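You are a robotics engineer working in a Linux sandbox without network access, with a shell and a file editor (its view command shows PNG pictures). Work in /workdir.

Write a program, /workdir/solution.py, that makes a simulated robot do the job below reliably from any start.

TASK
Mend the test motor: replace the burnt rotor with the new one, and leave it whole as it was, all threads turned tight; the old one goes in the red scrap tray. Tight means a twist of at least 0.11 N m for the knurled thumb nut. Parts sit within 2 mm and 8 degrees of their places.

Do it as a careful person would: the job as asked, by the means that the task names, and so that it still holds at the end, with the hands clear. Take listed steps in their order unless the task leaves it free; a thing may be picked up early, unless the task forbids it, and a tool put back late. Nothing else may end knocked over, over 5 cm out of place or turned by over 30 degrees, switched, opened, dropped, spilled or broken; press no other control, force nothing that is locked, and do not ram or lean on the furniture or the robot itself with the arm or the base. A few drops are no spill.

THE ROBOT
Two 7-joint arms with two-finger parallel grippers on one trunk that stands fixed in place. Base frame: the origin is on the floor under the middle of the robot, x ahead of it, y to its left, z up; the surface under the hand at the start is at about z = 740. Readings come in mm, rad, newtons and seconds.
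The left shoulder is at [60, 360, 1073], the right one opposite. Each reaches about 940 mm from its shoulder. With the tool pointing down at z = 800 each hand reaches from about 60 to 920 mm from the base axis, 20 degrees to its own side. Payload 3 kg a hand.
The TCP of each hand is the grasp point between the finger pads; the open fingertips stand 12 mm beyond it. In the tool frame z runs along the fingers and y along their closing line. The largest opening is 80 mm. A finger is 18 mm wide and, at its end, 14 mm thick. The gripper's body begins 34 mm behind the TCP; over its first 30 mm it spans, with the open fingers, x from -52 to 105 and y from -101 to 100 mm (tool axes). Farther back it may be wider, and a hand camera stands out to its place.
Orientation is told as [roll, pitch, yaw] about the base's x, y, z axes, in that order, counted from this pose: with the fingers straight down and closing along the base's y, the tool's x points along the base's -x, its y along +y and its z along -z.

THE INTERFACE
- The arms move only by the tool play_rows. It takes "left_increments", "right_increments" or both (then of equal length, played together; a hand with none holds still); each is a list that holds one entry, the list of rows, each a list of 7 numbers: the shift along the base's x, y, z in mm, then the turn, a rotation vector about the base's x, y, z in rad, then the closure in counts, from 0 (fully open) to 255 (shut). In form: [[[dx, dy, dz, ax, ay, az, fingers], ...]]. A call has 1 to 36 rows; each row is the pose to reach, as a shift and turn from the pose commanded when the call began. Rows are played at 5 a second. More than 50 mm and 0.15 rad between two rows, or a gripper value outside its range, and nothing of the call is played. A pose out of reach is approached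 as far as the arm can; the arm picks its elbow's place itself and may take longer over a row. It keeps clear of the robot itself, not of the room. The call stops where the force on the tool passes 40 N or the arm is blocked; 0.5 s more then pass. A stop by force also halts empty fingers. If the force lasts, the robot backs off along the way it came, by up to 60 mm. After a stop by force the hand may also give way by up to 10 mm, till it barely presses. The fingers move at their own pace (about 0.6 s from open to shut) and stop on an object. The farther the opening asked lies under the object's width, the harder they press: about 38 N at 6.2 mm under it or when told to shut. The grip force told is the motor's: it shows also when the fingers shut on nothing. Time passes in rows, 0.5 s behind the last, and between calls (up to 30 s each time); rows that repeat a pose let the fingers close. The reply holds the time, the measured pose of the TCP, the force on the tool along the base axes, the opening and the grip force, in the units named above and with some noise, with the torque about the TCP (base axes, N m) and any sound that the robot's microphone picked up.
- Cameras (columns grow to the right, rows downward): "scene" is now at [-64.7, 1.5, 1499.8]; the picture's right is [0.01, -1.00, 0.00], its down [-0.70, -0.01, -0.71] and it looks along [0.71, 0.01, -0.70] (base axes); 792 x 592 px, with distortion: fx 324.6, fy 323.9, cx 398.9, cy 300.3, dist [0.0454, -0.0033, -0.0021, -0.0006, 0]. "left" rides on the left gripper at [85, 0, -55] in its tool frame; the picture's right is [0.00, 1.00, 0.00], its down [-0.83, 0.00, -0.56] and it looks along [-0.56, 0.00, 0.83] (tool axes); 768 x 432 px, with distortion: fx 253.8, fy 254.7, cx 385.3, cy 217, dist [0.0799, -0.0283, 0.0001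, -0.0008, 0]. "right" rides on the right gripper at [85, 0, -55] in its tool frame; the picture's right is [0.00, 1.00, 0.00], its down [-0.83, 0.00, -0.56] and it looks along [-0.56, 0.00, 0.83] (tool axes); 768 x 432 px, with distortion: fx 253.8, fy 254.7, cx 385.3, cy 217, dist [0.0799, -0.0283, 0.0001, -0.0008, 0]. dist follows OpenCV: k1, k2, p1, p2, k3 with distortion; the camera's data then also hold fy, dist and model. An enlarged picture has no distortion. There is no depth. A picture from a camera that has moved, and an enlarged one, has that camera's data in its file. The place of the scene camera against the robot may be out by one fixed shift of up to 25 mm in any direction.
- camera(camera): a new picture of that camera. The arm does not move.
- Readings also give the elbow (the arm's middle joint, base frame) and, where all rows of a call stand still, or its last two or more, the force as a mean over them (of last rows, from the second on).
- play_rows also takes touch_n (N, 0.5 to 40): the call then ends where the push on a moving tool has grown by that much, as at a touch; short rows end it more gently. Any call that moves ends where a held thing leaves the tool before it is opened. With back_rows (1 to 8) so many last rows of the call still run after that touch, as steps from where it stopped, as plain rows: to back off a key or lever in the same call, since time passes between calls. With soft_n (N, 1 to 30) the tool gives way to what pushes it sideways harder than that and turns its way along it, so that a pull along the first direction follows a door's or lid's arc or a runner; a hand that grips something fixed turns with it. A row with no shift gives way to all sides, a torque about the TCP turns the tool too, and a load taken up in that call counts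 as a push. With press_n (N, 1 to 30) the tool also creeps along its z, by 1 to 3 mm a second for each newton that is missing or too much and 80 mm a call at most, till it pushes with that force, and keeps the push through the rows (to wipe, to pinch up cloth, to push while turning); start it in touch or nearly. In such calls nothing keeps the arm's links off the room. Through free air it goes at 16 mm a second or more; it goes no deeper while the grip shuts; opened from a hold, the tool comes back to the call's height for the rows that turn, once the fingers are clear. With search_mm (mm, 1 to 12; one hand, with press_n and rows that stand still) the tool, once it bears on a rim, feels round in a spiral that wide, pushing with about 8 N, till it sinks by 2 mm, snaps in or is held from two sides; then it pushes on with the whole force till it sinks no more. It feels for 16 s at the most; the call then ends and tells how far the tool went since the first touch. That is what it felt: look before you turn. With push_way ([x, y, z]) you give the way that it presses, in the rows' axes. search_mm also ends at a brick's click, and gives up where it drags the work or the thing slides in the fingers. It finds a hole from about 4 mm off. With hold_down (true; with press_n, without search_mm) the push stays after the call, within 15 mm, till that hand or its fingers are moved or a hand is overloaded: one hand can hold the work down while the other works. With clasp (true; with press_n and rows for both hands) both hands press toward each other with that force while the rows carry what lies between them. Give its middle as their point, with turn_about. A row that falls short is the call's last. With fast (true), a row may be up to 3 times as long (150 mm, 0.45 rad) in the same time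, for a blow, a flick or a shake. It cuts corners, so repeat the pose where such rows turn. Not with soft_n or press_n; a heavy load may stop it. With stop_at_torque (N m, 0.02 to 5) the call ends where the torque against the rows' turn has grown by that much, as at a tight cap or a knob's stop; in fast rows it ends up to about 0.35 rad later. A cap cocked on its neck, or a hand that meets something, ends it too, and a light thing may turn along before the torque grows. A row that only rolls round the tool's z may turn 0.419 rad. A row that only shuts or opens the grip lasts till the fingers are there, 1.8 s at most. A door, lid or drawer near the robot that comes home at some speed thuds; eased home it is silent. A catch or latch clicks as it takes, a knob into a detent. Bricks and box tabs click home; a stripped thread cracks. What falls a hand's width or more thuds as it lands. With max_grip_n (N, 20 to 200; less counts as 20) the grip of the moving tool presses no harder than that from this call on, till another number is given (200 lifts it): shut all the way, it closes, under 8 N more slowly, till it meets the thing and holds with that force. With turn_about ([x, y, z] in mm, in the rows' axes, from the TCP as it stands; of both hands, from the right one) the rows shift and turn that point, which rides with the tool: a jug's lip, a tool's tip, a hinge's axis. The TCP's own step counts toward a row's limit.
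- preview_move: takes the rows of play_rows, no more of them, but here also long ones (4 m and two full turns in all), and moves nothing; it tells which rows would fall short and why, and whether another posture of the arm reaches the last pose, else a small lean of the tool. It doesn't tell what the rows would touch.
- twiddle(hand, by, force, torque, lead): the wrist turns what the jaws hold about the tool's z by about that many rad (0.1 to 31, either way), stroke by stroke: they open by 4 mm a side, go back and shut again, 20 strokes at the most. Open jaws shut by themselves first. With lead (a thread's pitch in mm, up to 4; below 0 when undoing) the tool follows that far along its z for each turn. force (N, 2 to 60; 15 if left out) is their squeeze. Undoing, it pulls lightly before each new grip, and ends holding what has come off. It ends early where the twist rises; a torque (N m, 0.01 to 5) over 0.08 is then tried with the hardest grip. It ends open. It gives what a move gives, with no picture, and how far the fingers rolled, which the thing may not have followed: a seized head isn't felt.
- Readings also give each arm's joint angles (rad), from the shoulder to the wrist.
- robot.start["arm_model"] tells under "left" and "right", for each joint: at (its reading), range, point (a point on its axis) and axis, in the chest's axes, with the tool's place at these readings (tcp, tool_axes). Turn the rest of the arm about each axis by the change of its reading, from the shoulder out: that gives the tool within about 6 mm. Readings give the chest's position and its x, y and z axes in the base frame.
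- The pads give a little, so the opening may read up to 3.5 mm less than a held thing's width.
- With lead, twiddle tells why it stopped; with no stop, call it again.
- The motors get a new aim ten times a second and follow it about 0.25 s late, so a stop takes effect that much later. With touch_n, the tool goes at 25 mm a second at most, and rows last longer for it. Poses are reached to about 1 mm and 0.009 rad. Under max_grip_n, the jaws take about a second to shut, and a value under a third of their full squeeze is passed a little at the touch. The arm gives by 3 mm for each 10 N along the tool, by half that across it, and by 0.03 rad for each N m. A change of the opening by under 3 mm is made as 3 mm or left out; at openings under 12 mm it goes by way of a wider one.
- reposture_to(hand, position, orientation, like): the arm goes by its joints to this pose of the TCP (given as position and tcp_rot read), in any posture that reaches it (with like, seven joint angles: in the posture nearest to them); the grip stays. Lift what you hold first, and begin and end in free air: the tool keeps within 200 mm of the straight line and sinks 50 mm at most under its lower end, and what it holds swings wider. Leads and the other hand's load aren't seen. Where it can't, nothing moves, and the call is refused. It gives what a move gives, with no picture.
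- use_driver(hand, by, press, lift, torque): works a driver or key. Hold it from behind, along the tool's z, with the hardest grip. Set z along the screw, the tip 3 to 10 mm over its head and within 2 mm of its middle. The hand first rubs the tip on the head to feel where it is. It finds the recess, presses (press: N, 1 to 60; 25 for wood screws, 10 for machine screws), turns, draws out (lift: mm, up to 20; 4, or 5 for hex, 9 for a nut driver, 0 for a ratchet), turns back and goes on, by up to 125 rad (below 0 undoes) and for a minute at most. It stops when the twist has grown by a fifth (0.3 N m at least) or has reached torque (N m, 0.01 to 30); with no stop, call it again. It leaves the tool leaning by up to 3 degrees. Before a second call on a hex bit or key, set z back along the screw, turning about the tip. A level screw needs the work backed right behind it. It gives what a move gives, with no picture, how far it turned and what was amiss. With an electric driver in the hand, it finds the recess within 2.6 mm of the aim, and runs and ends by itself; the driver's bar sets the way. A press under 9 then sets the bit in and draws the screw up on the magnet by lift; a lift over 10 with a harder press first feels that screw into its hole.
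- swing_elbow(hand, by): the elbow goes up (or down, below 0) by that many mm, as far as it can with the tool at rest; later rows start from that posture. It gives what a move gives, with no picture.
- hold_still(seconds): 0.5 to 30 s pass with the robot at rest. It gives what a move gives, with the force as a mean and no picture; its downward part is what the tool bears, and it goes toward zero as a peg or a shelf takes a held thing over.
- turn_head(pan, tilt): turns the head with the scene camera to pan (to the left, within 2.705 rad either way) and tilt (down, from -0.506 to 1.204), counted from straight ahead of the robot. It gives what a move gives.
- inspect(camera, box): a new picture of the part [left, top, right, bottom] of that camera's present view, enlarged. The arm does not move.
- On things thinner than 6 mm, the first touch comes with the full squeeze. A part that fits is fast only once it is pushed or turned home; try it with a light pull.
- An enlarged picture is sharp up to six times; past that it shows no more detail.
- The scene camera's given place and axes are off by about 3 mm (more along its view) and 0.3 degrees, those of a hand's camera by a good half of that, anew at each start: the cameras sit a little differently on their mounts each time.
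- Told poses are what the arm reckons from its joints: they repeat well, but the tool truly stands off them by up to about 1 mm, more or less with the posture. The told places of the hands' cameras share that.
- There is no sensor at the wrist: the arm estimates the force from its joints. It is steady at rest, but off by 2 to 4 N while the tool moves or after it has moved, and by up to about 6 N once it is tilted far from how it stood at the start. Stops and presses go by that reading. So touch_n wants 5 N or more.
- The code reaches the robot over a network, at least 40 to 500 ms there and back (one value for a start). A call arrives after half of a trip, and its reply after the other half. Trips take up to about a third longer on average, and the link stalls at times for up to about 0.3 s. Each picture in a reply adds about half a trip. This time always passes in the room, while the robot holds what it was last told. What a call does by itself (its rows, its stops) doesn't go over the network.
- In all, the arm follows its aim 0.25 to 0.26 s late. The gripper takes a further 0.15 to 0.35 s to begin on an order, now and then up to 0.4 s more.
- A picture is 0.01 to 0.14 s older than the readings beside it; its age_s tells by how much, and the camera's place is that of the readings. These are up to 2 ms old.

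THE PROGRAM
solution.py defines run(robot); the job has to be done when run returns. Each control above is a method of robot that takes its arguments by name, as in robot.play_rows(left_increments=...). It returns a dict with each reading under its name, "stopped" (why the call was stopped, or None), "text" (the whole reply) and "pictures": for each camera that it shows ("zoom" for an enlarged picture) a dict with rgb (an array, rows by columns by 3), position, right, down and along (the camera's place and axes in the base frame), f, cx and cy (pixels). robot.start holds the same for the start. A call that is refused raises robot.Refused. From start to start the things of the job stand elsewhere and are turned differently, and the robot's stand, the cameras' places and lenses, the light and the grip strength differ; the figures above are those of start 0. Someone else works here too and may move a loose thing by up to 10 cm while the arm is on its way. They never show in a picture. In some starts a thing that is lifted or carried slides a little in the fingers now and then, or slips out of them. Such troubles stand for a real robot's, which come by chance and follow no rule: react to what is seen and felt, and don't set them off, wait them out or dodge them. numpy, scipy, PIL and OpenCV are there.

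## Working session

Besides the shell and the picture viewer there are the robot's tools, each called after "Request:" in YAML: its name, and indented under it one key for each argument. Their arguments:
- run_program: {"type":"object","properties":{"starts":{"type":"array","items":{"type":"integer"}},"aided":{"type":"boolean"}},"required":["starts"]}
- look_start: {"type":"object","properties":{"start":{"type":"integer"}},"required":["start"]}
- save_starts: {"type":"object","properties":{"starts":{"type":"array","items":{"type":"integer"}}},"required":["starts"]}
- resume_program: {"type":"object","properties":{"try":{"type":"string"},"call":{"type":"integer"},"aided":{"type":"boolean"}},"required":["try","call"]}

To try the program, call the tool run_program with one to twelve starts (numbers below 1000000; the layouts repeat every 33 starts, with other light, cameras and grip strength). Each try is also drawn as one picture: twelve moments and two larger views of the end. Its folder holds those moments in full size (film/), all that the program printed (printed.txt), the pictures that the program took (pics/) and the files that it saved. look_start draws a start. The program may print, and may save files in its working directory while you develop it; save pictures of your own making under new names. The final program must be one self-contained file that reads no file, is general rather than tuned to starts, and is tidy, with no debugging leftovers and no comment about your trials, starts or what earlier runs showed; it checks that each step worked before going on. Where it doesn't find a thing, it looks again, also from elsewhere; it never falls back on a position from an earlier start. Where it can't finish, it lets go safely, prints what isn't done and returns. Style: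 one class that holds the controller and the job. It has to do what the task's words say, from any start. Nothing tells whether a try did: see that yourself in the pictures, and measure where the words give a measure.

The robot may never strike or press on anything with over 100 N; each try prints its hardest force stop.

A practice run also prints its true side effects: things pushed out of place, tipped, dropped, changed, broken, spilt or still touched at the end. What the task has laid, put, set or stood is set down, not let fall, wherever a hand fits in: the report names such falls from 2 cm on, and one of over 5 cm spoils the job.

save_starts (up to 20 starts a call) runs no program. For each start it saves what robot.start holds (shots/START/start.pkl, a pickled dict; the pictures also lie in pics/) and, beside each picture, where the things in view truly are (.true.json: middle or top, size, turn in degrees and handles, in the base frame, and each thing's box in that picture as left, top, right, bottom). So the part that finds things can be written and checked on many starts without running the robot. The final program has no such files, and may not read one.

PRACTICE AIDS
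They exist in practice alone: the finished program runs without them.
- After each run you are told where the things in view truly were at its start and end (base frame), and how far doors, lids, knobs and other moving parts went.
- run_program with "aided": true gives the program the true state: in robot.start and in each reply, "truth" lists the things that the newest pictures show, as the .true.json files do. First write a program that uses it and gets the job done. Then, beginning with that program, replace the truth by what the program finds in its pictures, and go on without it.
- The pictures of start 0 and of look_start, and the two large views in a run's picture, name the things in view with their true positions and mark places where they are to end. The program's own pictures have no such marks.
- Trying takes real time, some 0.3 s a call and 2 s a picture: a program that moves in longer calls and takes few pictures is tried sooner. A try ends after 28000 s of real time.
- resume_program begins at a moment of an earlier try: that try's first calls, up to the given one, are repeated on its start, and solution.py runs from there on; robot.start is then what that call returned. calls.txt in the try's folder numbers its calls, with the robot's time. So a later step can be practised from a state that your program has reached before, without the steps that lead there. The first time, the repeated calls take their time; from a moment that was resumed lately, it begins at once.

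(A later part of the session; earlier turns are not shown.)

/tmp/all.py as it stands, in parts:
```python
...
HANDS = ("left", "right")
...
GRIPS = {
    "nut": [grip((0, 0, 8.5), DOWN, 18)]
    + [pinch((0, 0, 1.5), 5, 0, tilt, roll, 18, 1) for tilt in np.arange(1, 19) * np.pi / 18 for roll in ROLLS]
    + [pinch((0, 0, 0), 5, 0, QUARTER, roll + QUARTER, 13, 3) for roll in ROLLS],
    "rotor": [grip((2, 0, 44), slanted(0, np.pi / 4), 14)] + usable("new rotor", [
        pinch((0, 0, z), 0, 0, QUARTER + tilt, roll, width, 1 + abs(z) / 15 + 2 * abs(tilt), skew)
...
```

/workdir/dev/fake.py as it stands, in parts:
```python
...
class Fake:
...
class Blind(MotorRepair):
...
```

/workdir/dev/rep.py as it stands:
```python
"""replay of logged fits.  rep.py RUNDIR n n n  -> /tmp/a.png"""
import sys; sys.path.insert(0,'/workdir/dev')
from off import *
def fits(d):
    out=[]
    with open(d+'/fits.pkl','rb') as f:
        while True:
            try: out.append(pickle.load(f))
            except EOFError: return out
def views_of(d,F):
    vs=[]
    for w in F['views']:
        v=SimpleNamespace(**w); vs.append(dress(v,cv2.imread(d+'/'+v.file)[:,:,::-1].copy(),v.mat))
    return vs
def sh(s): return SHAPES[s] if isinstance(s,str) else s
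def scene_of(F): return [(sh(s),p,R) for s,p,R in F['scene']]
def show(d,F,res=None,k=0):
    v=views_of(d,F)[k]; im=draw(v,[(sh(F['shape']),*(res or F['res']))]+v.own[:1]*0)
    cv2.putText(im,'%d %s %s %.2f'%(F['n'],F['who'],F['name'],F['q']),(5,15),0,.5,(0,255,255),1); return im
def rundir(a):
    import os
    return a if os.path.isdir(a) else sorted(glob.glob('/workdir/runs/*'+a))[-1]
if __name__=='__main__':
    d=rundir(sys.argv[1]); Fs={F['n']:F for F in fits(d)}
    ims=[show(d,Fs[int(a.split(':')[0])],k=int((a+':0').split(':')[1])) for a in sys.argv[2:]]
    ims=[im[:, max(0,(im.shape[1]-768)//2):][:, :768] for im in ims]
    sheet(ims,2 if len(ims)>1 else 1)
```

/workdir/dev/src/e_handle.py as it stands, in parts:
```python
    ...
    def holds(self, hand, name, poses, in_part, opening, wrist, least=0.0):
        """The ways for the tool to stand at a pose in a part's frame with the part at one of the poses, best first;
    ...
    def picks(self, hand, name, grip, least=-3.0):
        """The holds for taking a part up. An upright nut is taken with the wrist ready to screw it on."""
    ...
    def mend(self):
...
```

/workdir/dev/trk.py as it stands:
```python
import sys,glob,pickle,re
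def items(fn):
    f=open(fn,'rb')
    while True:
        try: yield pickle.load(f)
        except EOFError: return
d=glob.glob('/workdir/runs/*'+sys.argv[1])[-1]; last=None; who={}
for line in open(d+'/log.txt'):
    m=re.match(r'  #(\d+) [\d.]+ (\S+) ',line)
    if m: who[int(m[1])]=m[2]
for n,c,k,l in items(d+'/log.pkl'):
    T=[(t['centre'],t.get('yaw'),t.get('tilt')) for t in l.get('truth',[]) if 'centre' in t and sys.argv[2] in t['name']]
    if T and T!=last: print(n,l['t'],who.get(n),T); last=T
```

```bash
cd /workdir/dev; export OMP_NUM_THREADS=1; cat > /tmp/q.py <<'E'
import sys; sys.path.insert(0,'/workdir/dev')
import fake; from fake import *
F=fake.F=Fake(20,.05,20+300); J=Blind(F)
class Stop(Exception): pass
o=J.lose
def lose(name,pose,why=''):
    if 'no hand' in why:
        pickle.dump((J.things,),open('/tmp/things.pkl','wb'))
        for n,(p,R) in J.things.items(): print(n,p,R[:,0],R[:,1],R[:,2])
        for h in HANDS:
            for least in (-3,):
                g=[(round(max(p.mark for p in ps),1),round(g.cost,1)) for g in GRIPS['bridge'] for ps in [J.picks(h,name,g)] if ps]; print(h,len(g),sorted(g)[::-1][:8])
                g=[(round(max(p.mark for p in ps),1),round(g.cost,1)) for g in GRIPS['bridge'] for ps in [J.holds(h,name,[J.things[name]],g.pose,g.opening,0,-3)] if ps]; print(' holds',h,len(g),sorted(g)[::-1][:8])
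        raise Stop
    o(name,pose,why)
J.lose=lose
try: J.mend()
except Stop: pass
E
python /tmp/q.py 2>&1 | tail -22
```

```text
Traceback (most recent call last):
  File "/tmp/q.py", line 17, in <module>
    try: J.mend()
         ~~~~~~^^
  File "/tmp/all.py", line 1676, in mend
    if self.attempt(self.tidy_up) and self.attempt(*steps[0][1:]):
                                      ~~~~~~~~~~~~^^^^^^^^^^^^^^^
  File "/tmp/all.py", line 1655, in attempt
    action(*arguments)
    ~~~~~~^^^^^^^^^^^^
  File "/tmp/all.py", line 1613, in unscrew
    self.put_aside(hand)
    ~~~~~~~~~~~~~~^^^^^^
  File "/tmp/all.py", line 1385, in put_aside
    return self.set_down(hand, spots)
           ~~~~~~~~~~~~~^^^^^^^^^^^^^
  File "/workdir/dev/fake.py", line 129, in set_down
    if V: print('  set',hand,n,self.things[n][0],'t',round(F.st['t']),round(time.time()-T0))
       ^
NameError: name 'V' is not defined
```

```bash
cd /workdir/dev; export OMP_NUM_THREADS=1; sed -i 's/^F=fake.F=/fake.V=False; F=fake.F=/' /tmp/q.py; python /tmp/q.py 2>&1 | tail -22
```

```text
   ** slipped right nut [ 812.8 -394.   746.5] [ 0.  0. -1.]
Trouble: the right nut has slipped from the fingers
   ** slipped burnt rotor [681.4  60.1 754.1] [1. 0. 0.]
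Trouble: the burnt rotor has slipped from the fingers
   ** slipped bridge [866.8 -39.  753. ] [-1.   0.   0.1]
Trouble: the bridge has slipped from the fingers
table [  0.   0. 740.] [1. 0. 0.] [0. 1. 0.] [0. 0. 1.]
leaflet [647.9  18.3 739.8] [1.  0.1 0. ] [-0.1  1.   0. ] [0. 0. 1.]
tray [769.8 154.8 739.5] [1. 0. 0.] [0. 1. 0.] [0. 0. 1.]
motor [770.  -69.9 740. ] [1. 0. 0.] [0. 1. 0.] [0. 0. 1.]
holder [ 769.7 -250.2  740. ] [1. 0. 0.] [0. 1. 0.] [0. 0. 1.]
left nut [ 839.1 -300.   746.9] [1. 0. 0.] [0. 1. 0.] [0. 0. 1.]
right nut [ 812.9 -394.   746.8] [1. 0. 0.] [ 0. -1.  0.] [-0. -0. -1.]
burnt rotor [769.5 148.2 757.7] [ 0. -0.  1.] [ 1.  0. -0.] [-0.  1.  0.]
new rotor [770.2 -70.  792.2] [1. 0. 0.] [0. 1. 0.] [0. 0. 1.]
bridge [867.1 -39.2 752.6] [0.1 0.1 1. ] [-0.5  0.9  0. ] [-0.9 -0.5  0.1]
left 0 []
 holds left 0 []
right 0 []
 holds right 0 []
```

```bash
cd /workdir/dev; export OMP_NUM_THREADS=1; (nohup python fake.py -s 0.05 -r 12 $(seq 0 32) > /tmp/fs2.txt 2>&1 &) ; python -c "import ast;ast.parse(open('/workdir/solution.py').read())"; grep -c best_fit ../solution.py
```

```text
5
```

Request:
run_program:
  starts: [140,144,145,146,147,148,149,150,151,152,153,154]
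  aided: true

```text
start 140: the program ran to its end; ended at 763 s after 321 calls; force stops 0; side effects: none; picture: runs/037_start140/film.png
truly, at the start (base frame, mm): motor frame middle [720.0, 30.0, 798.0], turned 90.0 degrees; field stator middle [720.0, 30.0, 793.0], turned 90.0 degrees; new rotor middle [638.0, -23.0, 754.0], turned -50.0 degrees; bearing bridge middle [720.0, 30.0, 827.0], turned 90.0 degrees; knurled thumb nut middle [720.0, -3.0, 848.0], turned 90.0 degrees; knurled thumb nut middle [720.0, 63.0, 848.0], turned 90.0 degrees; burnt rotor middle [720.0, 30.0, 798.0], turned 90.0 degrees; red scrap tray top [720.0, 255.0, 743.0], turned 90.0 degrees; leaflet middle [470.0, 23.0, 873.0], turned 89.0 degrees; red scrap tray middle [720.0, 255.0, 760.0], turned 90.0 degrees; rotor holder middle [720.0, -150.0, 748.0], turned 90.0 degrees
truly, at the end (base frame, mm): motor frame middle [720.0, 30.0, 798.0], turned 90.0 degrees; field stator middle [720.0, 30.0, 793.0], turned 89.0 degrees; new rotor middle [720.0, 30.0, 798.0], turned 176.0 degrees; bearing bridge middle [720.0, 30.0, 827.0], turned 90.0 degrees; knurled thumb nut middle [720.0, -3.0, 848.0], turned -28.0 degrees; knurled thumb nut middle [720.0, 63.0, 848.0], turned -162.0 degrees; burnt rotor middle [720.0, 255.0, 758.0], turned 180.0 degrees; red scrap tray top [720.0, 255.0, 743.0], turned 90.0 degrees; red scrap tray middle [720.0, 255.0, 760.0], turned 90.0 degrees
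Trouble at 322: the new rotor has slipped from the fingers
The motor is mended.
sim t 763.1 calls 321 pics 44 cpu 51

start 144: the program ran to its end; ended at 735 s after 332 calls; force stops 0; side effects: none; picture: runs/037_start144/film.png
truly, at the start (base frame, mm): motor frame middle [720.0, -70.0, 798.0], turned 90.0 degrees; field stator middle [720.0, -70.0, 793.0], turned 90.0 degrees; new rotor middle [869.0, -163.0, 754.0], turned -8.0 degrees; bearing bridge middle [720.0, -70.0, 827.0], turned 90.0 degrees; knurled thumb nut middle [720.0, -103.0, 848.0], turned 90.0 degrees; knurled thumb nut middle [720.0, -37.0, 848.0], turned 90.0 degrees; burnt rotor middle [720.0, -70.0, 798.0], turned 90.0 degrees; red scrap tray top [720.0, 155.0, 743.0], turned 90.0 degrees; leaflet middle [519.0, -166.0, 873.0], turned 85.0 degrees; rotor holder middle [720.0, -250.0, 748.0], turned 90.0 degrees; red scrap tray middle [720.0, 155.0, 760.0], turned 90.0 degrees
truly, at the end (base frame, mm): motor frame middle [720.0, -70.0, 798.0], turned 89.0 degrees; field stator middle [720.0, -69.0, 793.0], turned 89.0 degrees; new rotor middle [720.0, -70.0, 798.0], turned -20.0 degrees; bearing bridge middle [719.0, -69.0, 827.0], turned 89.0 degrees; knurled thumb nut middle [720.0, -103.0, 848.0], turned -83.0 degrees; knurled thumb nut middle [720.0, -37.0, 848.0], turned -120.0 degrees; burnt rotor middle [732.0, 155.0, 758.0], turned 180.0 degrees; red scrap tray top [720.0, 155.0, 743.0], turned 90.0 degrees; leaflet middle [519.0, -166.0, 873.0], turned 85.0 degrees; rotor holder middle [720.0, -250.0, 748.0], turned 90.0 degrees
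Trouble at 282: the new rotor is not where it was
The motor is mended.
sim t 735.0 calls 332 pics 44 cpu 50

start 145: the program ran to its end; ended at 680 s after 320 calls; force stops 0; side effects: none; picture: runs/037_start145/film.png
truly, at the start (base frame, mm): motor frame middle [720.0, -70.0, 798.0], turned 90.0 degrees; field stator middle [720.0, -70.0, 793.0], turned 90.0 degrees; new rotor middle [810.0, -9.0, 754.0], turned -44.0 degrees; bearing bridge middle [720.0, -70.0, 827.0], turned 90.0 degrees; knurled thumb nut middle [720.0, -103.0, 848.0], turned 90.0 degrees; knurled thumb nut middle [720.0, -37.0, 848.0], turned 90.0 degrees; burnt rotor middle [720.0, -70.0, 798.0], turned 90.0 degrees; red scrap tray top [720.0, 155.0, 743.0], turned 90.0 degrees; leaflet middle [509.0, 23.0, 873.0], turned 82.0 degrees; red scrap tray middle [720.0, 155.0, 760.0], turned 90.0 degrees; rotor holder middle [720.0, -250.0, 748.0], turned 90.0 degrees
truly, at the end (base frame, mm): motor frame middle [720.0, -70.0, 798.0], turned 89.0 degrees; field stator middle [720.0, -69.0, 793.0], turned 90.0 degrees; new rotor middle [720.0, -70.0, 798.0], turned -175.0 degrees; bearing bridge middle [720.0, -70.0, 827.0], turned 90.0 degrees; knurled thumb nut middle [720.0, -103.0, 848.0], turned -48.0 degrees; knurled thumb nut middle [720.0, -37.0, 848.0], turned -150.0 degrees; burnt rotor middle [738.0, 167.0, 758.0], turned -149.0 degrees; red scrap tray top [720.0, 155.0, 743.0], turned 90.0 degrees; rotor holder middle [720.0, -250.0, 748.0], turned 90.0 degrees
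The motor is mended.
sim t 679.7 calls 320 pics 41 cpu 43

start 146: the program ran to its end; ended at 740 s after 317 calls; force stops 0; side effects: none; picture: runs/037_start146/film.png
truly, at the start (base frame, mm): motor frame middle [720.0, 30.0, 798.0], turned 90.0 degrees; field stator middle [720.0, 30.0, 793.0], turned 90.0 degrees; new rotor middle [786.0, 83.0, 757.0], turned -96.0 degrees; bearing bridge middle [720.0, 30.0, 827.0], turned 90.0 degrees; knurled thumb nut middle [720.0, -3.0, 848.0], turned 90.0 degrees; knurled thumb nut middle [720.0, 63.0, 848.0], turned 90.0 degrees; burnt rotor middle [720.0, 30.0, 798.0], turned 90.0 degrees; red scrap tray top [720.0, 255.0, 743.0], turned 90.0 degrees; leaflet middle [487.0, 13.0, 873.0], turned 93.0 degrees; rotor holder middle [720.0, -150.0, 748.0], turned 90.0 degrees; red scrap tray middle [720.0, 255.0, 760.0], turned 90.0 degrees
truly, at the end (base frame, mm): motor frame middle [720.0, 30.0, 798.0], turned 89.0 degrees; field stator middle [720.0, 29.0, 793.0], turned 89.0 degrees; new rotor middle [720.0, 30.0, 798.0], turned -19.0 degrees; bearing bridge middle [719.0, 29.0, 827.0], turned 89.0 degrees; knurled thumb nut middle [720.0, -3.0, 848.0], turned -34.0 degrees; knurled thumb nut middle [720.0, 63.0, 848.0], turned -153.0 degrees; burnt rotor middle [723.0, 255.0, 758.0], turned 0.0 degrees; red scrap tray top [720.0, 255.0, 743.0], turned 90.0 degrees; red scrap tray middle [720.0, 255.0, 760.0], turned 90.0 degrees
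The motor is mended.
sim t 739.5 calls 317 pics 41 cpu 43

start 147: the program ran to its end; ended at 1003 s after 381 calls; force stops 0; side effects: none; picture: runs/037_start147/film.png
truly, at the start (base frame, mm): motor frame middle [770.0, 30.0, 798.0], turned 90.0 degrees; field stator middle [770.0, 30.0, 793.0], turned 90.0 degrees; new rotor middle [707.0, 85.0, 754.0], turned 175.0 degrees; bearing bridge middle [770.0, 30.0, 827.0], turned 90.0 degrees; knurled thumb nut middle [770.0, -3.0, 848.0], turned 90.0 degrees; knurled thumb nut middle [770.0, 63.0, 848.0], turned 90.0 degrees; burnt rotor middle [770.0, 30.0, 798.0], turned 90.0 degrees; red scrap tray top [770.0, 255.0, 743.0], turned 90.0 degrees; leaflet middle [553.0, 42.0, 873.0], turned 93.0 degrees; red scrap tray middle [770.0, 255.0, 760.0], turned 90.0 degrees; rotor holder middle [770.0, -150.0, 748.0], turned 90.0 degrees
truly, at the end (base frame, mm): motor frame middle [770.0, 30.0, 798.0], turned 90.0 degrees; field stator middle [770.0, 29.0, 793.0], turned 91.0 degrees; new rotor middle [770.0, 29.0, 798.0], turned -10.0 degrees; bearing bridge middle [817.0, -279.0, 757.0], turned -60.0 degrees; knurled thumb nut middle [720.0, 390.0, 746.0], turned -31.0 degrees; knurled thumb nut middle [780.0, 390.0, 746.0], turned -27.0 degrees; burnt rotor middle [776.0, 256.0, 758.0], turned -1.0 degrees; red scrap tray top [770.0, 255.0, 743.0], turned 90.0 degrees; red scrap tray middle [770.0, 255.0, 760.0], turned 90.0 degrees
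Trouble at 362: the bridge is not where it was
Trouble at 462: the bridge is not where it was
Trouble at 491: the bridge lies where no hand can take it
Trouble at 550: the bridge lies where no hand can take it
Trouble at 628: the bridge is not where it was
Trouble at 766: the bridge is not where it was
Trouble at 872: the bridge is not where it was
Trouble at 995: the bridge is not where it was
Not done: put on the bridge, straighten the stator, tighten the left nut, tighten the right nut
sim t 1002.9 calls 381 pics 88 cpu 276

start 148: the program ran to its end; ended at 768 s after 341 calls; force stops 0; side effects: none; picture: runs/037_start148/film.png
truly, at the start (base frame, mm): motor frame middle [770.0, -20.0, 798.0], turned 90.0 degrees; field stator middle [770.0, -20.0, 793.0], turned 90.0 degrees; new rotor middle [690.0, 46.0, 754.0], turned 118.0 degrees; bearing bridge middle [770.0, -20.0, 827.0], turned 90.0 degrees; knurled thumb nut middle [770.0, -53.0, 848.0], turned 90.0 degrees; knurled thumb nut middle [770.0, 13.0, 848.0], turned 90.0 degrees; burnt rotor middle [770.0, -20.0, 798.0], turned 90.0 degrees; red scrap tray top [770.0, 205.0, 743.0], turned 90.0 degrees; leaflet middle [526.0, -20.0, 873.0], turned 90.0 degrees; red scrap tray middle [770.0, 205.0, 760.0], turned 90.0 degrees; rotor holder middle [770.0, -200.0, 748.0], turned 90.0 degrees
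truly, at the end (base frame, mm): motor frame middle [770.0, -20.0, 798.0], turned 89.0 degrees; field stator middle [770.0, -21.0, 793.0], turned 91.0 degrees; new rotor middle [770.0, -20.0, 798.0], turned 1.0 degrees; bearing bridge middle [770.0, -20.0, 827.0], turned 90.0 degrees; knurled thumb nut middle [770.0, -53.0, 848.0], turned -10.0 degrees; knurled thumb nut middle [770.0, 13.0, 848.0], turned -171.0 degrees; burnt rotor middle [773.0, 205.0, 758.0], turned 1.0 degrees; red scrap tray top [770.0, 205.0, 743.0], turned 90.0 degrees; red scrap tray middle [770.0, 205.0, 760.0], turned 90.0 degrees; rotor holder middle [770.0, -200.0, 748.0], turned 90.0 degrees
Trouble at 573: the right nut has slipped from the fingers
The motor is mended.
sim t 767.6 calls 341 pics 45 cpu 49

start 149: the program ran to its end; ended at 926 s after 432 calls; force stops 0; side effects: none; picture: runs/037_start149/film.png
truly, at the start (base frame, mm): motor frame middle [720.0, -120.0, 798.0], turned 90.0 degrees; field stator middle [720.0, -120.0, 793.0], turned 90.0 degrees; new rotor middle [817.0, -57.0, 754.0], turned 51.0 degrees; bearing bridge middle [720.0, -120.0, 827.0], turned 90.0 degrees; knurled thumb nut middle [720.0, -153.0, 848.0], turned 90.0 degrees; knurled thumb nut middle [720.0, -87.0, 848.0], turned 90.0 degrees; burnt rotor middle [720.0, -120.0, 798.0], turned 90.0 degrees; red scrap tray top [720.0, 105.0, 743.0], turned 90.0 degrees; leaflet middle [494.0, -199.0, 873.0], turned 83.0 degrees; red scrap tray middle [720.0, 105.0, 760.0], turned 90.0 degrees; rotor holder middle [720.0, -300.0, 748.0], turned 90.0 degrees
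truly, at the end (base frame, mm): motor frame middle [720.0, -120.0, 798.0], turned 89.0 degrees; field stator middle [721.0, -121.0, 793.0], turned 89.0 degrees; new rotor middle [720.0, -121.0, 798.0], turned -154.0 degrees; bearing bridge middle [720.0, -121.0, 827.0], turned 89.0 degrees; knurled thumb nut middle [720.0, -153.0, 848.0], turned -49.0 degrees; knurled thumb nut middle [720.0, -87.0, 848.0], turned -164.0 degrees; burnt rotor middle [719.0, 109.0, 758.0], turned 29.0 degrees; red scrap tray top [720.0, 105.0, 743.0], turned 90.0 degrees; leaflet middle [494.0, -199.0, 873.0], turned 83.0 degrees; rotor holder middle [720.0, -300.0, 748.0], turned 90.0 degrees
Trouble at 286: the new rotor could not be gripped
Trouble at 341: the new rotor has slipped from the fingers
Trouble at 528: the bridge has slipped from the fingers
The motor is mended.
sim t 925.5 calls 432 pics 71 cpu 123

start 150: the program ran to its end; ended at 731 s after 332 calls; force stops 0; side effects: none; picture: runs/037_start150/film.png
truly, at the start (base frame, mm): motor frame middle [770.0, 30.0, 798.0], turned 90.0 degrees; field stator middle [770.0, 30.0, 793.0], turned 90.0 degrees; new rotor middle [675.0, -178.0, 754.0], turned 146.0 degrees; bearing bridge middle [770.0, 30.0, 827.0], turned 90.0 degrees; knurled thumb nut middle [770.0, -3.0, 848.0], turned 90.0 degrees; knurled thumb nut middle [770.0, 63.0, 848.0], turned 90.0 degrees; burnt rotor middle [770.0, 30.0, 798.0], turned 90.0 degrees; red scrap tray top [770.0, 255.0, 743.0], turned 90.0 degrees; leaflet middle [549.0, 128.0, 873.0], turned 82.0 degrees; rotor holder middle [770.0, -150.0, 748.0], turned 90.0 degrees; red scrap tray middle [770.0, 255.0, 760.0], turned 90.0 degrees
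truly, at the end (base frame, mm): motor frame middle [770.0, 30.0, 798.0], turned 89.0 degrees; field stator middle [770.0, 30.0, 793.0], turned 89.0 degrees; new rotor middle [770.0, 30.0, 798.0], turned 167.0 degrees; bearing bridge middle [770.0, 30.0, 827.0], turned 89.0 degrees; knurled thumb nut middle [770.0, -3.0, 848.0], turned -91.0 degrees; knurled thumb nut middle [770.0, 63.0, 848.0], turned -142.0 degrees; burnt rotor middle [766.0, 254.0, 758.0], turned 180.0 degrees; red scrap tray top [770.0, 255.0, 743.0], turned 90.0 degrees; leaflet middle [549.0, 128.0, 873.0], turned 82.0 degrees; red scrap tray middle [770.0, 255.0, 760.0], turned 90.0 degrees
The motor is mended.
sim t 731.0 calls 332 pics 40 cpu 39

start 151: the program ran to its end; ended at 737 s after 317 calls; force stops 0; side effects: none; picture: runs/037_start151/film.png
truly, at the start (base frame, mm): motor frame middle [720.0, 30.0, 798.0], turned 90.0 degrees; field stator middle [720.0, 30.0, 793.0], turned 90.0 degrees; new rotor middle [825.0, 11.0, 754.0], turned -53.0 degrees; bearing bridge middle [720.0, 30.0, 827.0], turned 90.0 degrees; knurled thumb nut middle [720.0, -3.0, 848.0], turned 90.0 degrees; knurled thumb nut middle [720.0, 63.0, 848.0], turned 90.0 degrees; burnt rotor middle [720.0, 30.0, 798.0], turned 90.0 degrees; red scrap tray top [720.0, 255.0, 743.0], turned 90.0 degrees; leaflet middle [540.0, -67.0, 873.0], turned 94.0 degrees; rotor holder middle [720.0, -150.0, 748.0], turned 90.0 degrees; red scrap tray middle [720.0, 255.0, 760.0], turned 90.0 degrees
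truly, at the end (base frame, mm): motor frame middle [720.0, 30.0, 798.0], turned 89.0 degrees; field stator middle [720.0, 30.0, 793.0], turned 89.0 degrees; new rotor middle [720.0, 29.0, 798.0], turned -5.0 degrees; bearing bridge middle [720.0, 29.0, 827.0], turned 89.0 degrees; knurled thumb nut middle [720.0, -3.0, 848.0], turned -46.0 degrees; knurled thumb nut middle [720.0, 63.0, 848.0], turned -164.0 degrees; burnt rotor middle [723.0, 256.0, 758.0], turned 171.0 degrees; red scrap tray top [720.0, 255.0, 743.0], turned 90.0 degrees; red scrap tray middle [720.0, 255.0, 760.0], turned 90.0 degrees
The motor is mended.
sim t 737.4 calls 317 pics 41 cpu 44

start 152: the program ran to its end; ended at 918 s after 406 calls; force stops 0; side effects: none; picture: runs/037_start152/film.png
truly, at the start (base frame, mm): motor frame middle [770.0, -70.0, 798.0], turned 90.0 degrees; field stator middle [770.0, -70.0, 793.0], turned 90.0 degrees; new rotor middle [764.0, 50.0, 754.0], turned -75.0 degrees; bearing bridge middle [770.0, -70.0, 827.0], turned 90.0 degrees; knurled thumb nut middle [770.0, -103.0, 848.0], turned 90.0 degrees; knurled thumb nut middle [770.0, -37.0, 848.0], turned 90.0 degrees; burnt rotor middle [770.0, -70.0, 798.0], turned 90.0 degrees; red scrap tray top [770.0, 155.0, 743.0], turned 90.0 degrees; leaflet middle [553.0, 5.0, 873.0], turned 98.0 degrees; rotor holder middle [770.0, -250.0, 748.0], turned 90.0 degrees; red scrap tray middle [770.0, 155.0, 760.0], turned 90.0 degrees
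truly, at the end (base frame, mm): motor frame middle [770.0, -70.0, 798.0], turned 89.0 degrees; field stator middle [770.0, -71.0, 793.0], turned 89.0 degrees; new rotor middle [770.0, -70.0, 798.0], turned 92.0 degrees; bearing bridge middle [770.0, -70.0, 827.0], turned 89.0 degrees; knurled thumb nut middle [770.0, -103.0, 848.0], turned -148.0 degrees; knurled thumb nut middle [770.0, -37.0, 848.0], turned -147.0 degrees; burnt rotor middle [782.0, 155.0, 758.0], turned 1.0 degrees; red scrap tray top [770.0, 155.0, 743.0], turned 90.0 degrees; rotor holder middle [770.0, -250.0, 748.0], turned 90.0 degrees
Trouble at 218: the right nut has slipped from the fingers
Trouble at 304: the new rotor is not where it was
Trouble at 668: the right nut has slipped from the fingers
The motor is mended.
sim t 918.2 calls 406 pics 62 cpu 112

start 153: the program ran to its end; ended at 806 s after 321 calls; force stops 0; side effects: none; picture: runs/037_start153/film.png
truly, at the start (base frame, mm): motor frame middle [720.0, -120.0, 798.0], turned 90.0 degrees; field stator middle [720.0, -120.0, 793.0], turned 90.0 degrees; new rotor middle [635.0, -120.0, 754.0], turned 27.0 degrees; bearing bridge middle [720.0, -120.0, 827.0], turned 90.0 degrees; knurled thumb nut middle [720.0, -153.0, 848.0], turned 90.0 degrees; knurled thumb nut middle [720.0, -87.0, 848.0], turned 90.0 degrees; burnt rotor middle [720.0, -120.0, 798.0], turned 90.0 degrees; red scrap tray top [720.0, 105.0, 743.0], turned 90.0 degrees; leaflet middle [484.0, -116.0, 873.0], turned 90.0 degrees; rotor holder middle [720.0, -300.0, 748.0], turned 90.0 degrees; red scrap tray middle [720.0, 105.0, 760.0], turned 90.0 degrees
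truly, at the end (base frame, mm): motor frame middle [720.0, -120.0, 798.0], turned 89.0 degrees; field stator middle [721.0, -121.0, 793.0], turned 89.0 degrees; new rotor middle [720.0, -120.0, 798.0], turned -174.0 degrees; bearing bridge middle [720.0, -121.0, 827.0], turned 89.0 degrees; knurled thumb nut middle [720.0, -153.0, 848.0], turned -48.0 degrees; knurled thumb nut middle [720.0, -87.0, 848.0], turned -180.0 degrees; burnt rotor middle [720.0, 105.0, 758.0], turned 120.0 degrees; red scrap tray top [720.0, 105.0, 743.0], turned 90.0 degrees; rotor holder middle [720.0, -300.0, 748.0], turned 90.0 degrees; leaflet middle [484.0, -116.0, 873.0], turned 90.0 degrees
Trouble at 246: the right nut has slipped from the fingers
The motor is mended.
sim t 806.1 calls 321 pics 41 cpu 47

start 154: the program ran to its end; ended at 586 s after 190 calls; force stops 0; side effects: none; picture: runs/037_start154/film.png
truly, at the start (base frame, mm): motor frame middle [720.0, 80.0, 798.0], turned 90.0 degrees; field stator middle [720.0, 80.0, 793.0], turned 90.0 degrees; new rotor middle [651.0, 16.0, 754.0], turned 173.0 degrees; bearing bridge middle [720.0, 80.0, 827.0], turned 90.0 degrees; knurled thumb nut middle [720.0, 47.0, 848.0], turned 90.0 degrees; knurled thumb nut middle [720.0, 113.0, 848.0], turned 90.0 degrees; burnt rotor middle [720.0, 80.0, 798.0], turned 90.0 degrees; red scrap tray top [720.0, 305.0, 743.0], turned 90.0 degrees; leaflet middle [510.0, 38.0, 873.0], turned 89.0 degrees; red scrap tray middle [720.0, 305.0, 760.0], turned 90.0 degrees; rotor holder middle [720.0, -100.0, 748.0], turned 90.0 degrees
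truly, at the end (base frame, mm): motor frame middle [720.0, 80.0, 798.0], turned 90.0 degrees; field stator middle [720.0, 80.0, 793.0], turned 90.0 degrees; new rotor middle [978.0, -61.0, 754.0], turned 169.0 degrees; bearing bridge middle [780.0, -210.0, 757.0], turned 90.0 degrees; knurled thumb nut middle [839.0, 239.0, 746.0], turned -95.0 degrees; knurled thumb nut middle [810.0, 180.0, 746.0], turned -43.0 degrees; burnt rotor middle [724.0, 304.0, 758.0], turned -1.0 degrees; red scrap tray top [720.0, 305.0, 743.0], turned 90.0 degrees; red scrap tray middle [720.0, 305.0, 760.0], turned 90.0 degrees
Trouble at 370: the new rotor has slipped from the fingers
Trouble at 396: the new rotor lies where no hand can take it
Trouble at 423: the new rotor lies where no hand can take it
Trouble at 451: the new rotor lies where no hand can take it
Trouble at 478: the new rotor lies where no hand can take it
Trouble at 506: the new rotor lies where no hand can take it
Trouble at 534: the new rotor lies where no hand can take it
Trouble at 561: the new rotor lies where no hand can take it
Not done: put in the new rotor, put on the bridge, straighten the stator, tighten the left nut, tighten the right nut
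sim t 586.0 calls 190 pics 44 cpu 164
```

```bash
cd /workdir/dev; grep -E "FAILED|Not done" /tmp/fs2.txt; grep -c OK /tmp/fs2.txt; cat lg.sh; python trk.py 037_start147 bridge | cut -c1-150 | head -40; W=190 ./lg.sh 037_start147 350 500 | grep -v 'spot ' | awk '!/fit[0-9]+ look/ || /q 0\.[3-9]/' | head -70
```

```text
33
#!/bin/bash
# lg.sh RUN from to : log lines between sim times, strokes left out
d=$(ls -d /workdir/runs/*$1 | tail -1)
awk -v a=${2:-0} -v b=${3:-9999} '/^  #[0-9]+ [0-9]/{t=$2} /^==/{t=$2} t>=a&&t<=b' $d/log.txt | grep -v ' pic v' | grep -v "${4:-stroke<}" | sed -e 's/right hand out of reach, approached as far as the arm can/OOR/;s/left hand out of reach, approached as far as the arm can/OOR/;s/ q2 / /;s/ q6 / /;s/, /,/g;s/  */ /g' | cut -c1-${W:-190}
1 1.3 rise [([770.0, 30.0, 827.0], 90.0, 0)]
17 44.1 twist<stroke [([770.0, 29.0, 827.0], 90.0, 0)]
26 72.8 twist<stroke [([770.0, 29.0, 827.0], 90.0, 1)]
54 150.1 twist<stroke [([770.0, 30.0, 827.0], 90.0, 0)]
60 169.2 twist<stroke [([770.0, 30.0, 827.0], 91.0, 0)]
90 250.2 jaws<shut [([769.0, 30.0, 827.0], 90.0, 0)]
91 251.8 pick<pick [([769.0, 29.0, 872.0], 90.0, 0)]
92 256.2 travel<approach [([780.0, -270.0, 789.0], 90.0, 0)]
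94 257.8 set_down<put_aside [([781.0, -269.0, 770.0], 90.0, 1)]
95 259.4 feel<set_down [([780.0, -269.0, 758.0], 90.0, 1)]
96 260.6 jaws<release [([780.0, -269.0, 757.0], 90.0, 0)]
153 361.8 travel<approach [([715.0, -299.0, 760.0], 97.0, 30)]
155 364.4 travel<lookout [([672.0, -304.0, 757.0], 97.0, 180)]
171 428.7 pick<pick [([672.0, -303.0, 787.0], 97.0, 180)]
173 434.8 travel<approach [([679.0, -282.0, 837.0], -39.0, 137)]
174 439.8 travel<approach [([707.0, -276.0, 845.0], 125.0, 93)]
175 441.2 travel<approach [([708.0, -276.0, 788.0], 120.0, 93)]
177 442.9 set_down<take [([708.0, -277.0, 772.0], 120.0, 96)]
178 444.5 feel<set_down [([708.0, -277.0, 759.0], 120.0, 96)]
179 445.7 jaws<release [([704.0, -280.0, 751.0], 120.0, 83)]
228 605.7 jaws<shut [([704.0, -279.0, 751.0], 120.0, 83)]
229 607.1 pick<pick [([704.0, -279.0, 781.0], 120.0, 83)]
231 613.1 travel<approach [([686.0, -300.0, 843.0], -11.0, 97)]
232 618.0 travel<approach [([682.0, -292.0, 855.0], 166.0, 37)]
233 620.6 travel<approach [([688.0, -301.0, 794.0], 121.0, 12)]
235 622.1 set_down<take [([688.0, -301.0, 776.0], 120.0, 14)]
236 623.7 feel<set_down [([687.0, -301.0, 763.0], 120.0, 14)]
237 624.8 jaws<release [([728.0, -278.0, 757.0], 120.0, 180)]
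256 698.5 feel<pick [([729.0, -279.0, 758.0], 121.0, 175)]
257 700.2 jaws<shut [([727.0, -275.0, 758.0], 120.0, 175)]
258 701.6 pick<pick [([726.0, -275.0, 784.0], 121.0, 170)]
260 703.4 travel<approach [([727.0, -274.0, 785.0], 121.0, 170)]
261 708.3 travel<approach [([688.0, -290.0, 842.0], -27.0, 102)]
262 710.5 travel<approach [([681.0, -304.0, 789.0], -57.0, 93)]
264 712.3 set_down<take [([673.0, -307.0, 765.0], -60.0, 116)]
265 714.1 feel<set_down [([674.0, -307.0, 758.0], -60.0, 115)]
266 715.4 jaws<release [([664.0, -312.0, 751.0], -60.0, 83)]
279 743.5 jaws<shut [([663.0, -312.0, 751.0], -60.0, 83)]
280 744.9 pick<pick [([663.0, -312.0, 781.0], -60.0, 83)]
281 746.4 travel<approach [([663.0, -311.0, 781.0], -60.0, 83)]
 #147 350.1 feel<install l 8 [769.9,35.2,837.7] [0.0,-0.777,-1.442] F [-0.7,1.7,1.4] w 12.7 44.2 0.431 -1.731 
 #148 351.3 jaws<release l 1 [769.9,35.2,837.6] [0.0,-0.777,-1.444] F [-0.4,1.3,2.2] w 25.7 0.0 0.431 -1.731 
 #149 352.8 release<install l 4 [765.3,70.3,873.3] [0.0,-0.776,-1.442] F [-0.6,1.2,0.2] w 25.7 0.1 0.419 -1.763 
 fit262 see_motor motor q 0.64 at [770.4 28.9 739.8] z [0. 0. 1.] moved [-0.1 -0.8 -0.2] [-0. 0. 0.] ERR [ 0.4 -1.1 -0.2] tilt 0
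 fit263 see_motor motor q 0.62 at [770.3 30.1 740.2] z [0. 0. 1.] moved [-0.3 -2.6 0.2] [-0. 0. 0.] ERR [0.3 0.1 0.2] tilt 0
 fit264 see_motor motor q 0.65 at [770.5 28. 739.5] z [-0. 0. 1.] moved [ 0. 1.3 -0.5] [-0. -0. 0.] ERR [ 0.5 -2. -0.5] tilt 0
 fit265 look new rotor q 0.74 at [770.5 28.9 792.2] z [-0. 0. 1.] moved [0. 0. 0.1] [-0. -0. 0.] ERR [ 0.5 -0.1 0.3] tilt 0
== 352.8 install bridge cpu 32
 pick right bridge cost 0.6 [-0. -1.53 -0.3 ] [ 0. 0.38 -0.92]
 #151 354.5 travel<take_turn l swing_elbow [765.4,69.8,873.5] [0.0,-0.778,-1.442] F [-0.4,1.5,1.1] w 25.7 0.1 0.201 -1.848 ['OOR: row 1']
 #152 358.3 travel<take_turn l 15 [599.8,440.6,1079.8] [-0.002,-0.002,0.002] F [0.9,0.2,-0.7] w 25.7 0.0 -0.298 -0.145 
 #153 361.8 travel<approach r 14 [780.7,-288.8,818.1] [0.0,0.395,-1.567] F [-0.3,-0.6,-0.9] w 35.6 0.1 -0.014 1.255 
!! TROUBLE the bridge is not where it was
 #155 364.4 travel<lookout r 6 [780.1,-342.2,939.6] [-0.002,0.353,-1.571] F [-0.8,-0.8,-0.4] w 35.6 0.1 -0.073 1.297 
 #157 366.9 travel<lookout r 7 [695.7,-415.1,940.3] [0.0,0.7,-2.099] F [-1.4,1.0,-1.1] w 35.6 0.0 -0.01 1.162 
 #159 371.4 travel<lookout r 8 [581.6,-243.4,842.8] [0.005,0.7,-1.567] F [0.5,-0.1,-1.4] w 35.6 0.0 0.15 0.78 
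 #161 378.6 travel<lookout r 14 [716.6,-232.2,939.8] [-0.003,-0.347,-0.522] F [-2.9,-1.2,1.2] w 35.6 0.0 -0.185 1.0 
 #163 385.8 travel<lookout r 12 [702.5,-285.3,842.9] [0.004,0.346,0.524] F [0.4,0.1,2.0] w 35.6 0.0 0.082 -0.276 
== 385.8 install bridge cpu 47
 pick right bridge cost 2.0 [ -3.92 0. -32.98] [ 0.49 -0. 0.87]
 #165 421.2 travel<approach r 21 [701.3,-300.9,820.5] [0.066,-0.499,3.133] F [0.7,0.3,2.8] w 61.6 0.1 0.538 -2.84 
 #166 422.2 travel<approach r 2 [700.3,-301.1,819.5] [-0.004,-0.51,-3.025] F [0.5,0.5,1.3] w 61.6 0.0 0.557 -2.946 
 fit321 look bridge q 0.45 at [ 672.3 -303.6 742.6] z [ 0. 0.01 -1. ] moved [-0.2 1.1 -0.5] [ 0.01 -0. -0.01] ERR [0.2 0.2 0.1] tilt 180
 fit322 look bridge q 0.45 at [ 672.5 -303.6 742.7] z [ 0. 0.01 -1. ] moved [-7.2 1.1 -0.4] [ 0.01 -0. -0.01] ERR [0.4 0.3 0.2] tilt 180
 fit324 look bridge q 0.46 at [ 672.3 -303.5 742.6] z [ 0. -0. -1.] moved [-3.8 -5. -0.5] [-0. -0.01 0. ] ERR [0.2 0.5 0.1] tilt 180
 fit328 look bridge q 0.32 at [ 671.7 -303.5 742.5] z [ 0.02 0. -1. ] moved [ 6.4 1.2 -0.6] [ 0. -0.02 -0.01] ERR [-0.7 0.4 -0. ] tilt 180
 #168 423.9 pick<pick r 1 [690.7,-301.3,801.5] [-0.002,-0.51,-3.033] F [0.3,-0.1,2.0] w 61.6 0.1 0.553 -2.929 
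 #169 425.7 feel<pick r 6 [675.8,-303.4,776.0] [-0.002,-0.51,-3.033] F [0.3,-0.9,1.2] w 61.6 0.2 0.548 -2.915 
 #170 427.2 jaws<shut r 1 [676.0,-303.4,776.2] [-0.003,-0.508,-3.033] F [0.5,-0.8,1.3] w 48.4 43.9 0.548 -2.915 
 #171 428.7 pick<pick r 4 [676.0,-303.0,806.0] [-0.004,-0.515,-3.033] F [-0.2,-0.8,1.0] w 48.4 43.6 0.562 -2.918 
 #172 429.9 travel<approach r swing_elbow [676.5,-302.8,806.0] [-0.002,-0.515,-3.033] F [-0.6,-0.6,0.8] w 48.4 43.9 0.305 -3.026 ['OOR: row 1']
 #173 434.8 travel<approach r 21 [684.2,-295.0,850.0] [0.839,-0.464,0.407] F [0.6,-1.2,-0.6] w 48.4 44.0 0.232 -1.353 
 #174 439.8 travel<approach r 21 [691.3,-286.3,850.3] [0.173,1.01,-2.377] F [-1.7,0.9,-1.6] w 48.4 44.6 0.391 0.197 
 #175 441.2 travel<approach r 4 [691.7,-286.2,793.4] [-0.004,1.002,-2.62] F [-1.0,0.3,-1.0] w 48.4 44.4 0.344 0.171 
 fit334 see_load bridge q 0.37 at [ 721. -268.8 786.9] z [ 0.87 0.5 -0.02] moved [ 0.3 0. -0.9] [ 0.02 -0.04 -0. ] ERR [ 0.4 1. -0.8] tilt 94
 fit335 see_load bridge q 0.38 at [ 722.1 -267.9 780.4] z [ 0.86 0.5 -0.09] moved [ 4.7 2.8 -1.6] [-0.02 0.03 -0. ] ERR [ 1.6 1.9 -6.3] tilt 94
 fit336 see_load bridge q 0.35 at [ 723.3 -267.4 792.4] z [0.84 0.48 0.27] moved [-0.7 -0.4 -1.4] [ 0.16 -0.28 -0. ] ERR [3.1 2.7 0.5] tilt 94
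 fit337 see_load bridge q 0.04 at [ 715. -272.1 775.8] z [ 0.86 0.5 -0.08] moved [ 0.8 0.5 -0.3] [-0.01 0.02 -0. ] ERR [ -5.5 -2.4 -11. ] tilt 94
 fit338 see_load bridge q 0.19 at [ 724.8 -266.4 800.8] z [ 0.86 0.49 -0.12] moved [-2.4 -1.3 1.2] [-0.03 0.06 -0. ] ERR [ 4.4 3.5 14.6] tilt 94
 fit339 see_load bridge q 0.37 at [ 720.4 -269. 788.1] z [ 0.87 0.5 -0.03] moved [ 4.8 2.8 -3.5] [ 0.01 -0.02 -0. ] ERR [-0.1 0.8 0.5] tilt 94
 fit340 see_load bridge q 0.36 at [ 721.5 -268.4 785.9] z [0.87 0.5 0.01] moved [-4.3 -2.5 1.8] [ 0.04 -0.06 -0. ] ERR [ 1. 1.4 -2.2] tilt 94
 fit341 see_load bridge q 0.29 at [ 721.4 -268.3 778.4] z [ 0.84 0.49 -0.22] moved [ 2.8 1.7 -1.6] [ 0.04 -0.07 -0. ] ERR [ 1.2 1.6 -6.4] tilt 94
 fit342 see_load bridge q 0.44 at [ 722.2 -267.9 794.7] z [0.82 0.48 0.31] moved [ 1.2 0.7 -1.5] [ 0.06 -0.11 0. ] ERR [2.3 2.2 2.1] tilt 94
 #177 442.9 set_down<take r 2 [691.7,-286.6,777.8] [0.002,0.964,-2.613] F [-1.3,0.0,-0.3] w 48.4 44.3 0.332 0.169 
 #178 444.5 feel<set_down r 5 [691.8,-286.7,764.4] [0.002,0.964,-2.613] F [-1.9,-0.8,-1.0] w 48.4 44.1 0.319 0.152 
 #179 445.7 jaws<release r 1 [691.8,-286.7,764.6] [-0.003,0.955,-2.618] F [-1.4,-0.9,-0.4] w 62.3 0.1 0.321 0.162 
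 #180 447.1 release<set_down r 4 [656.2,-306.7,793.1] [0.0,0.958,-2.616] F [-1.5,-0.6,-1.2] w 62.3 0.1 0.335 0.178 
 fit343 look bridge q 0.68 at [ 720.1 -270.2 753.3] z [0.8 0.46 0.38] moved [ 0.1 -0.2 0.3] [ 0.13 -0.21 -0. ] ERR [ 4.5 3.1 -3.2] tilt 83
 fit348 look bridge q 0.42 at [ 716.8 -264.9 752.6] z [0.82 0.47 0.34] moved [ 0.4 -1.1 -0.4] [ 0.1 -0.17 -0. ] ERR [ 1. 8.4 -3.3] tilt 83
 fit350 look bridge q 0.48 at [ 717.7 -271.7 752.4] z [0.85 0.49 0.17] moved [ 4.9 -1.7 -0.6] [ 0.02 -0.03 -0. ] ERR [ 1.3 1.1 -1.1] tilt 83
 fit352 look bridge q 0.47 at [ 717.7 -271.8 752.4] z [0.85 0.49 0.17] moved [ 1.3 4.5 -0.6] [ 0.01 -0.03 -0.01] ERR [ 1.3 1.1 -1.1] tilt 83
 fit354 look bridge q 0.47 at [ 723.4 -276. 752.6] z [0.81 0.47 0.35] moved [-0.3 0.3 -0.4] [ 0.11 -0.19 -0. ] ERR [ 7.6 -2.7 -3.5] tilt 83
 pick right bridge cost 2.0 [ -7.13 0. -22.37] [ 0.89 -0. -0.45]
 #182 454.3 travel<approach r 21 [675.0,-296.1,850.2] [0.811,-0.377,-0.126] F [-1.7,-0.7,-1.8] w 62.3 0.1 0.192 -1.274 
 #183 459.1 travel<approach r 21 [695.2,-285.1,850.4] [-0.236,-0.174,2.751] F [-0.2,-0.8,1.0] w 62.3 0.0 0.192 -2.862 
 #184 461.5 travel<approach r 9 [703.3,-279.7,803.5] [0.002,-0.087,-2.623] F [0.9,-0.2,1.9] w 62.3 0.0 0.169 -3.396 
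!! TROUBLE the bridge is not where it was
 #186 465.8 travel<lookout r 14 [656.9,-233.2,940.1] [-0.003,0.349,2.613] F [-0.5,-0.6,2.1] w 62.3 0.1 -0.044 -1.991 
 #188 468.9 travel<lookout r 11 [719.9,-101.5,939.7] [0.005,0.7,1.567] F [-2.2,0.4,2.3] w 62.3 0.0 -0.18 -0.969 
 #190 476.1 travel<lookout r 19 [638.3,-198.9,843.1] [0.002,0.698,-0.524] F [0.6,0.9,0.4] w 62.3 0.0 -0.234 0.41 
 #192 482.4 travel<lookout r 10 [719.9,-438.8,940.0] [-0.004,0.701,-1.575] F [0.5,0.2,-1.3] w 62.3 0.2 -0.419 0.869 
 #194 487.5 travel<lookout r swing_elbow [720.1,-438.4,940.2] [-0.003,0.702,-1.572] F [0.3,-0.5,-1.3] w 62.3 0.0 -0.257 0.906 ['OOR: row 1']
 #195 491.1 travel<lookout r 14 [770.4,-7.8,944.1] [0.002,0.349,-1.571] F [0.3,-0.3,-0.5] w 62.3 0.0 -0.183 1.733 
== 491.1 install bridge cpu 94
!! TROUBLE the bridge lies where no hand can take it
```

```bash
cd /workdir/dev; export OMP_NUM_THREADS=1; grep -E "fit3(5[6-9]|6[0-9]) " ../runs/037_start147/log.txt | cut -c1-160 | head -14; python rep.py 037_start147 321 334 343 350 356 357
```

```text
  fit356 look bridge q 0.24 at [ 717.9 -271.4  753.9] z [0.81 0.48 0.34] moved [-2.2 -1.1  0.6] [-0.03  0.02  0.01] ERR [ 2.3  1.7 -2.1] tilt 83
  fit357 look bridge q 0.11 at [ 726.5 -274.4  753.2] z [0.79 0.46 0.41] moved [-0.9 -4.2 -0.1] [ 0.01 -0.04  0.  ] ERR [11.1 -1.  -3.8] tilt 83
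  fit358 look bridge q 0.07 at [ 730.8 -264.3  753.3] z [0.8  0.46 0.39] moved [-1.9 -1.3  0. ] [ 0.01 -0.01 -0.  ] ERR [15.2  9.1 -3.4] tilt 83
  fit359 look bridge q 0.10 at [ 721.6 -265.6  753.3] z [0.79 0.46 0.4 ] moved [-2.2 -1.7 -0. ] [ 0.01 -0.03  0.  ] ERR [ 6.1  7.7 -3.5] tilt 83
  fit360 look bridge q 0.10 at [ 718.4 -260.1  753.4] z [0.79 0.45 0.42] moved [-1.7 -4.3  0.1] [ 0.02 -0.04  0.  ] ERR [ 3.  13.3 -3.7] tilt 83
  fit361 look bridge q 0.16 at [ 715.4 -268.8  753.3] z [0.79 0.48 0.38] moved [-1.2 -4.9 -0. ] [-0.01 -0.01  0.01] ERR [-0.1  4.3 -3.3] tilt 83
  fit362 look bridge q 0.13 at [ 712.6 -264.1  753.2] z [0.81 0.45 0.38] moved [ 5.  -1.1 -0.1] [ 0.01  0.01 -0.01] ERR [-3.2  9.4 -3.3] tilt 83
  fit363 look bridge q 0.24 at [ 717.8 -271.4  753.7] z [0.8  0.49 0.35] moved [ 4.9 -1.2  0.4] [-0.04  0.02  0.01] ERR [ 2.2  1.5 -2.3] tilt 83
  fit364 look bridge q 0.13 at [ 708.7 -277.8  753.5] z [0.8  0.47 0.37] moved [ 1.1 -0.3  0.1] [-0.01  0.    0.01] ERR [-6.9 -4.7 -2.9] tilt 83
  fit365 look bridge q 0.24 at [ 717.8 -271.5  753.7] z [0.81 0.48 0.35] moved [1.3 5.  0.4] [-0.03  0.02  0.01] ERR [ 2.1  1.6 -2.3] tilt 83
  fit366 look bridge q 0.13 at [ 721.8 -280.1  753.2] z [0.81 0.44 0.38] moved [ 1.6  4.7 -0.1] [ 0.01  0.01 -0.02] ERR [ 6.  -6.5 -3.2] tilt 83
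  fit367 look bridge q 0.19 at [ 719.5 -276.6  753. ] z [0.82 0.4  0.4 ] moved [-4.3 -0.1 -0.3] [ 0.05 -0.   -0.05] ERR [ 3.6 -2.5 -3.8] tilt 83
  fit368 look bridge q 0.10 at [ 729.4 -279.1  753.4] z [0.79 0.46 0.41] moved [-3.2 -1.7  0.1] [ 0.01 -0.04  0.01] ERR [14.1 -5.8 -3.6] tilt 83
  fit369 spot bridge q 0.08 at [ 570.6 -145.3  755.3] z [-0.1   0.   -0.99] moved [0.5 5.5 0.1] [-0.01  0.03  0.  ] ERR [-131.9  134.7   18.8] tilt 83
```

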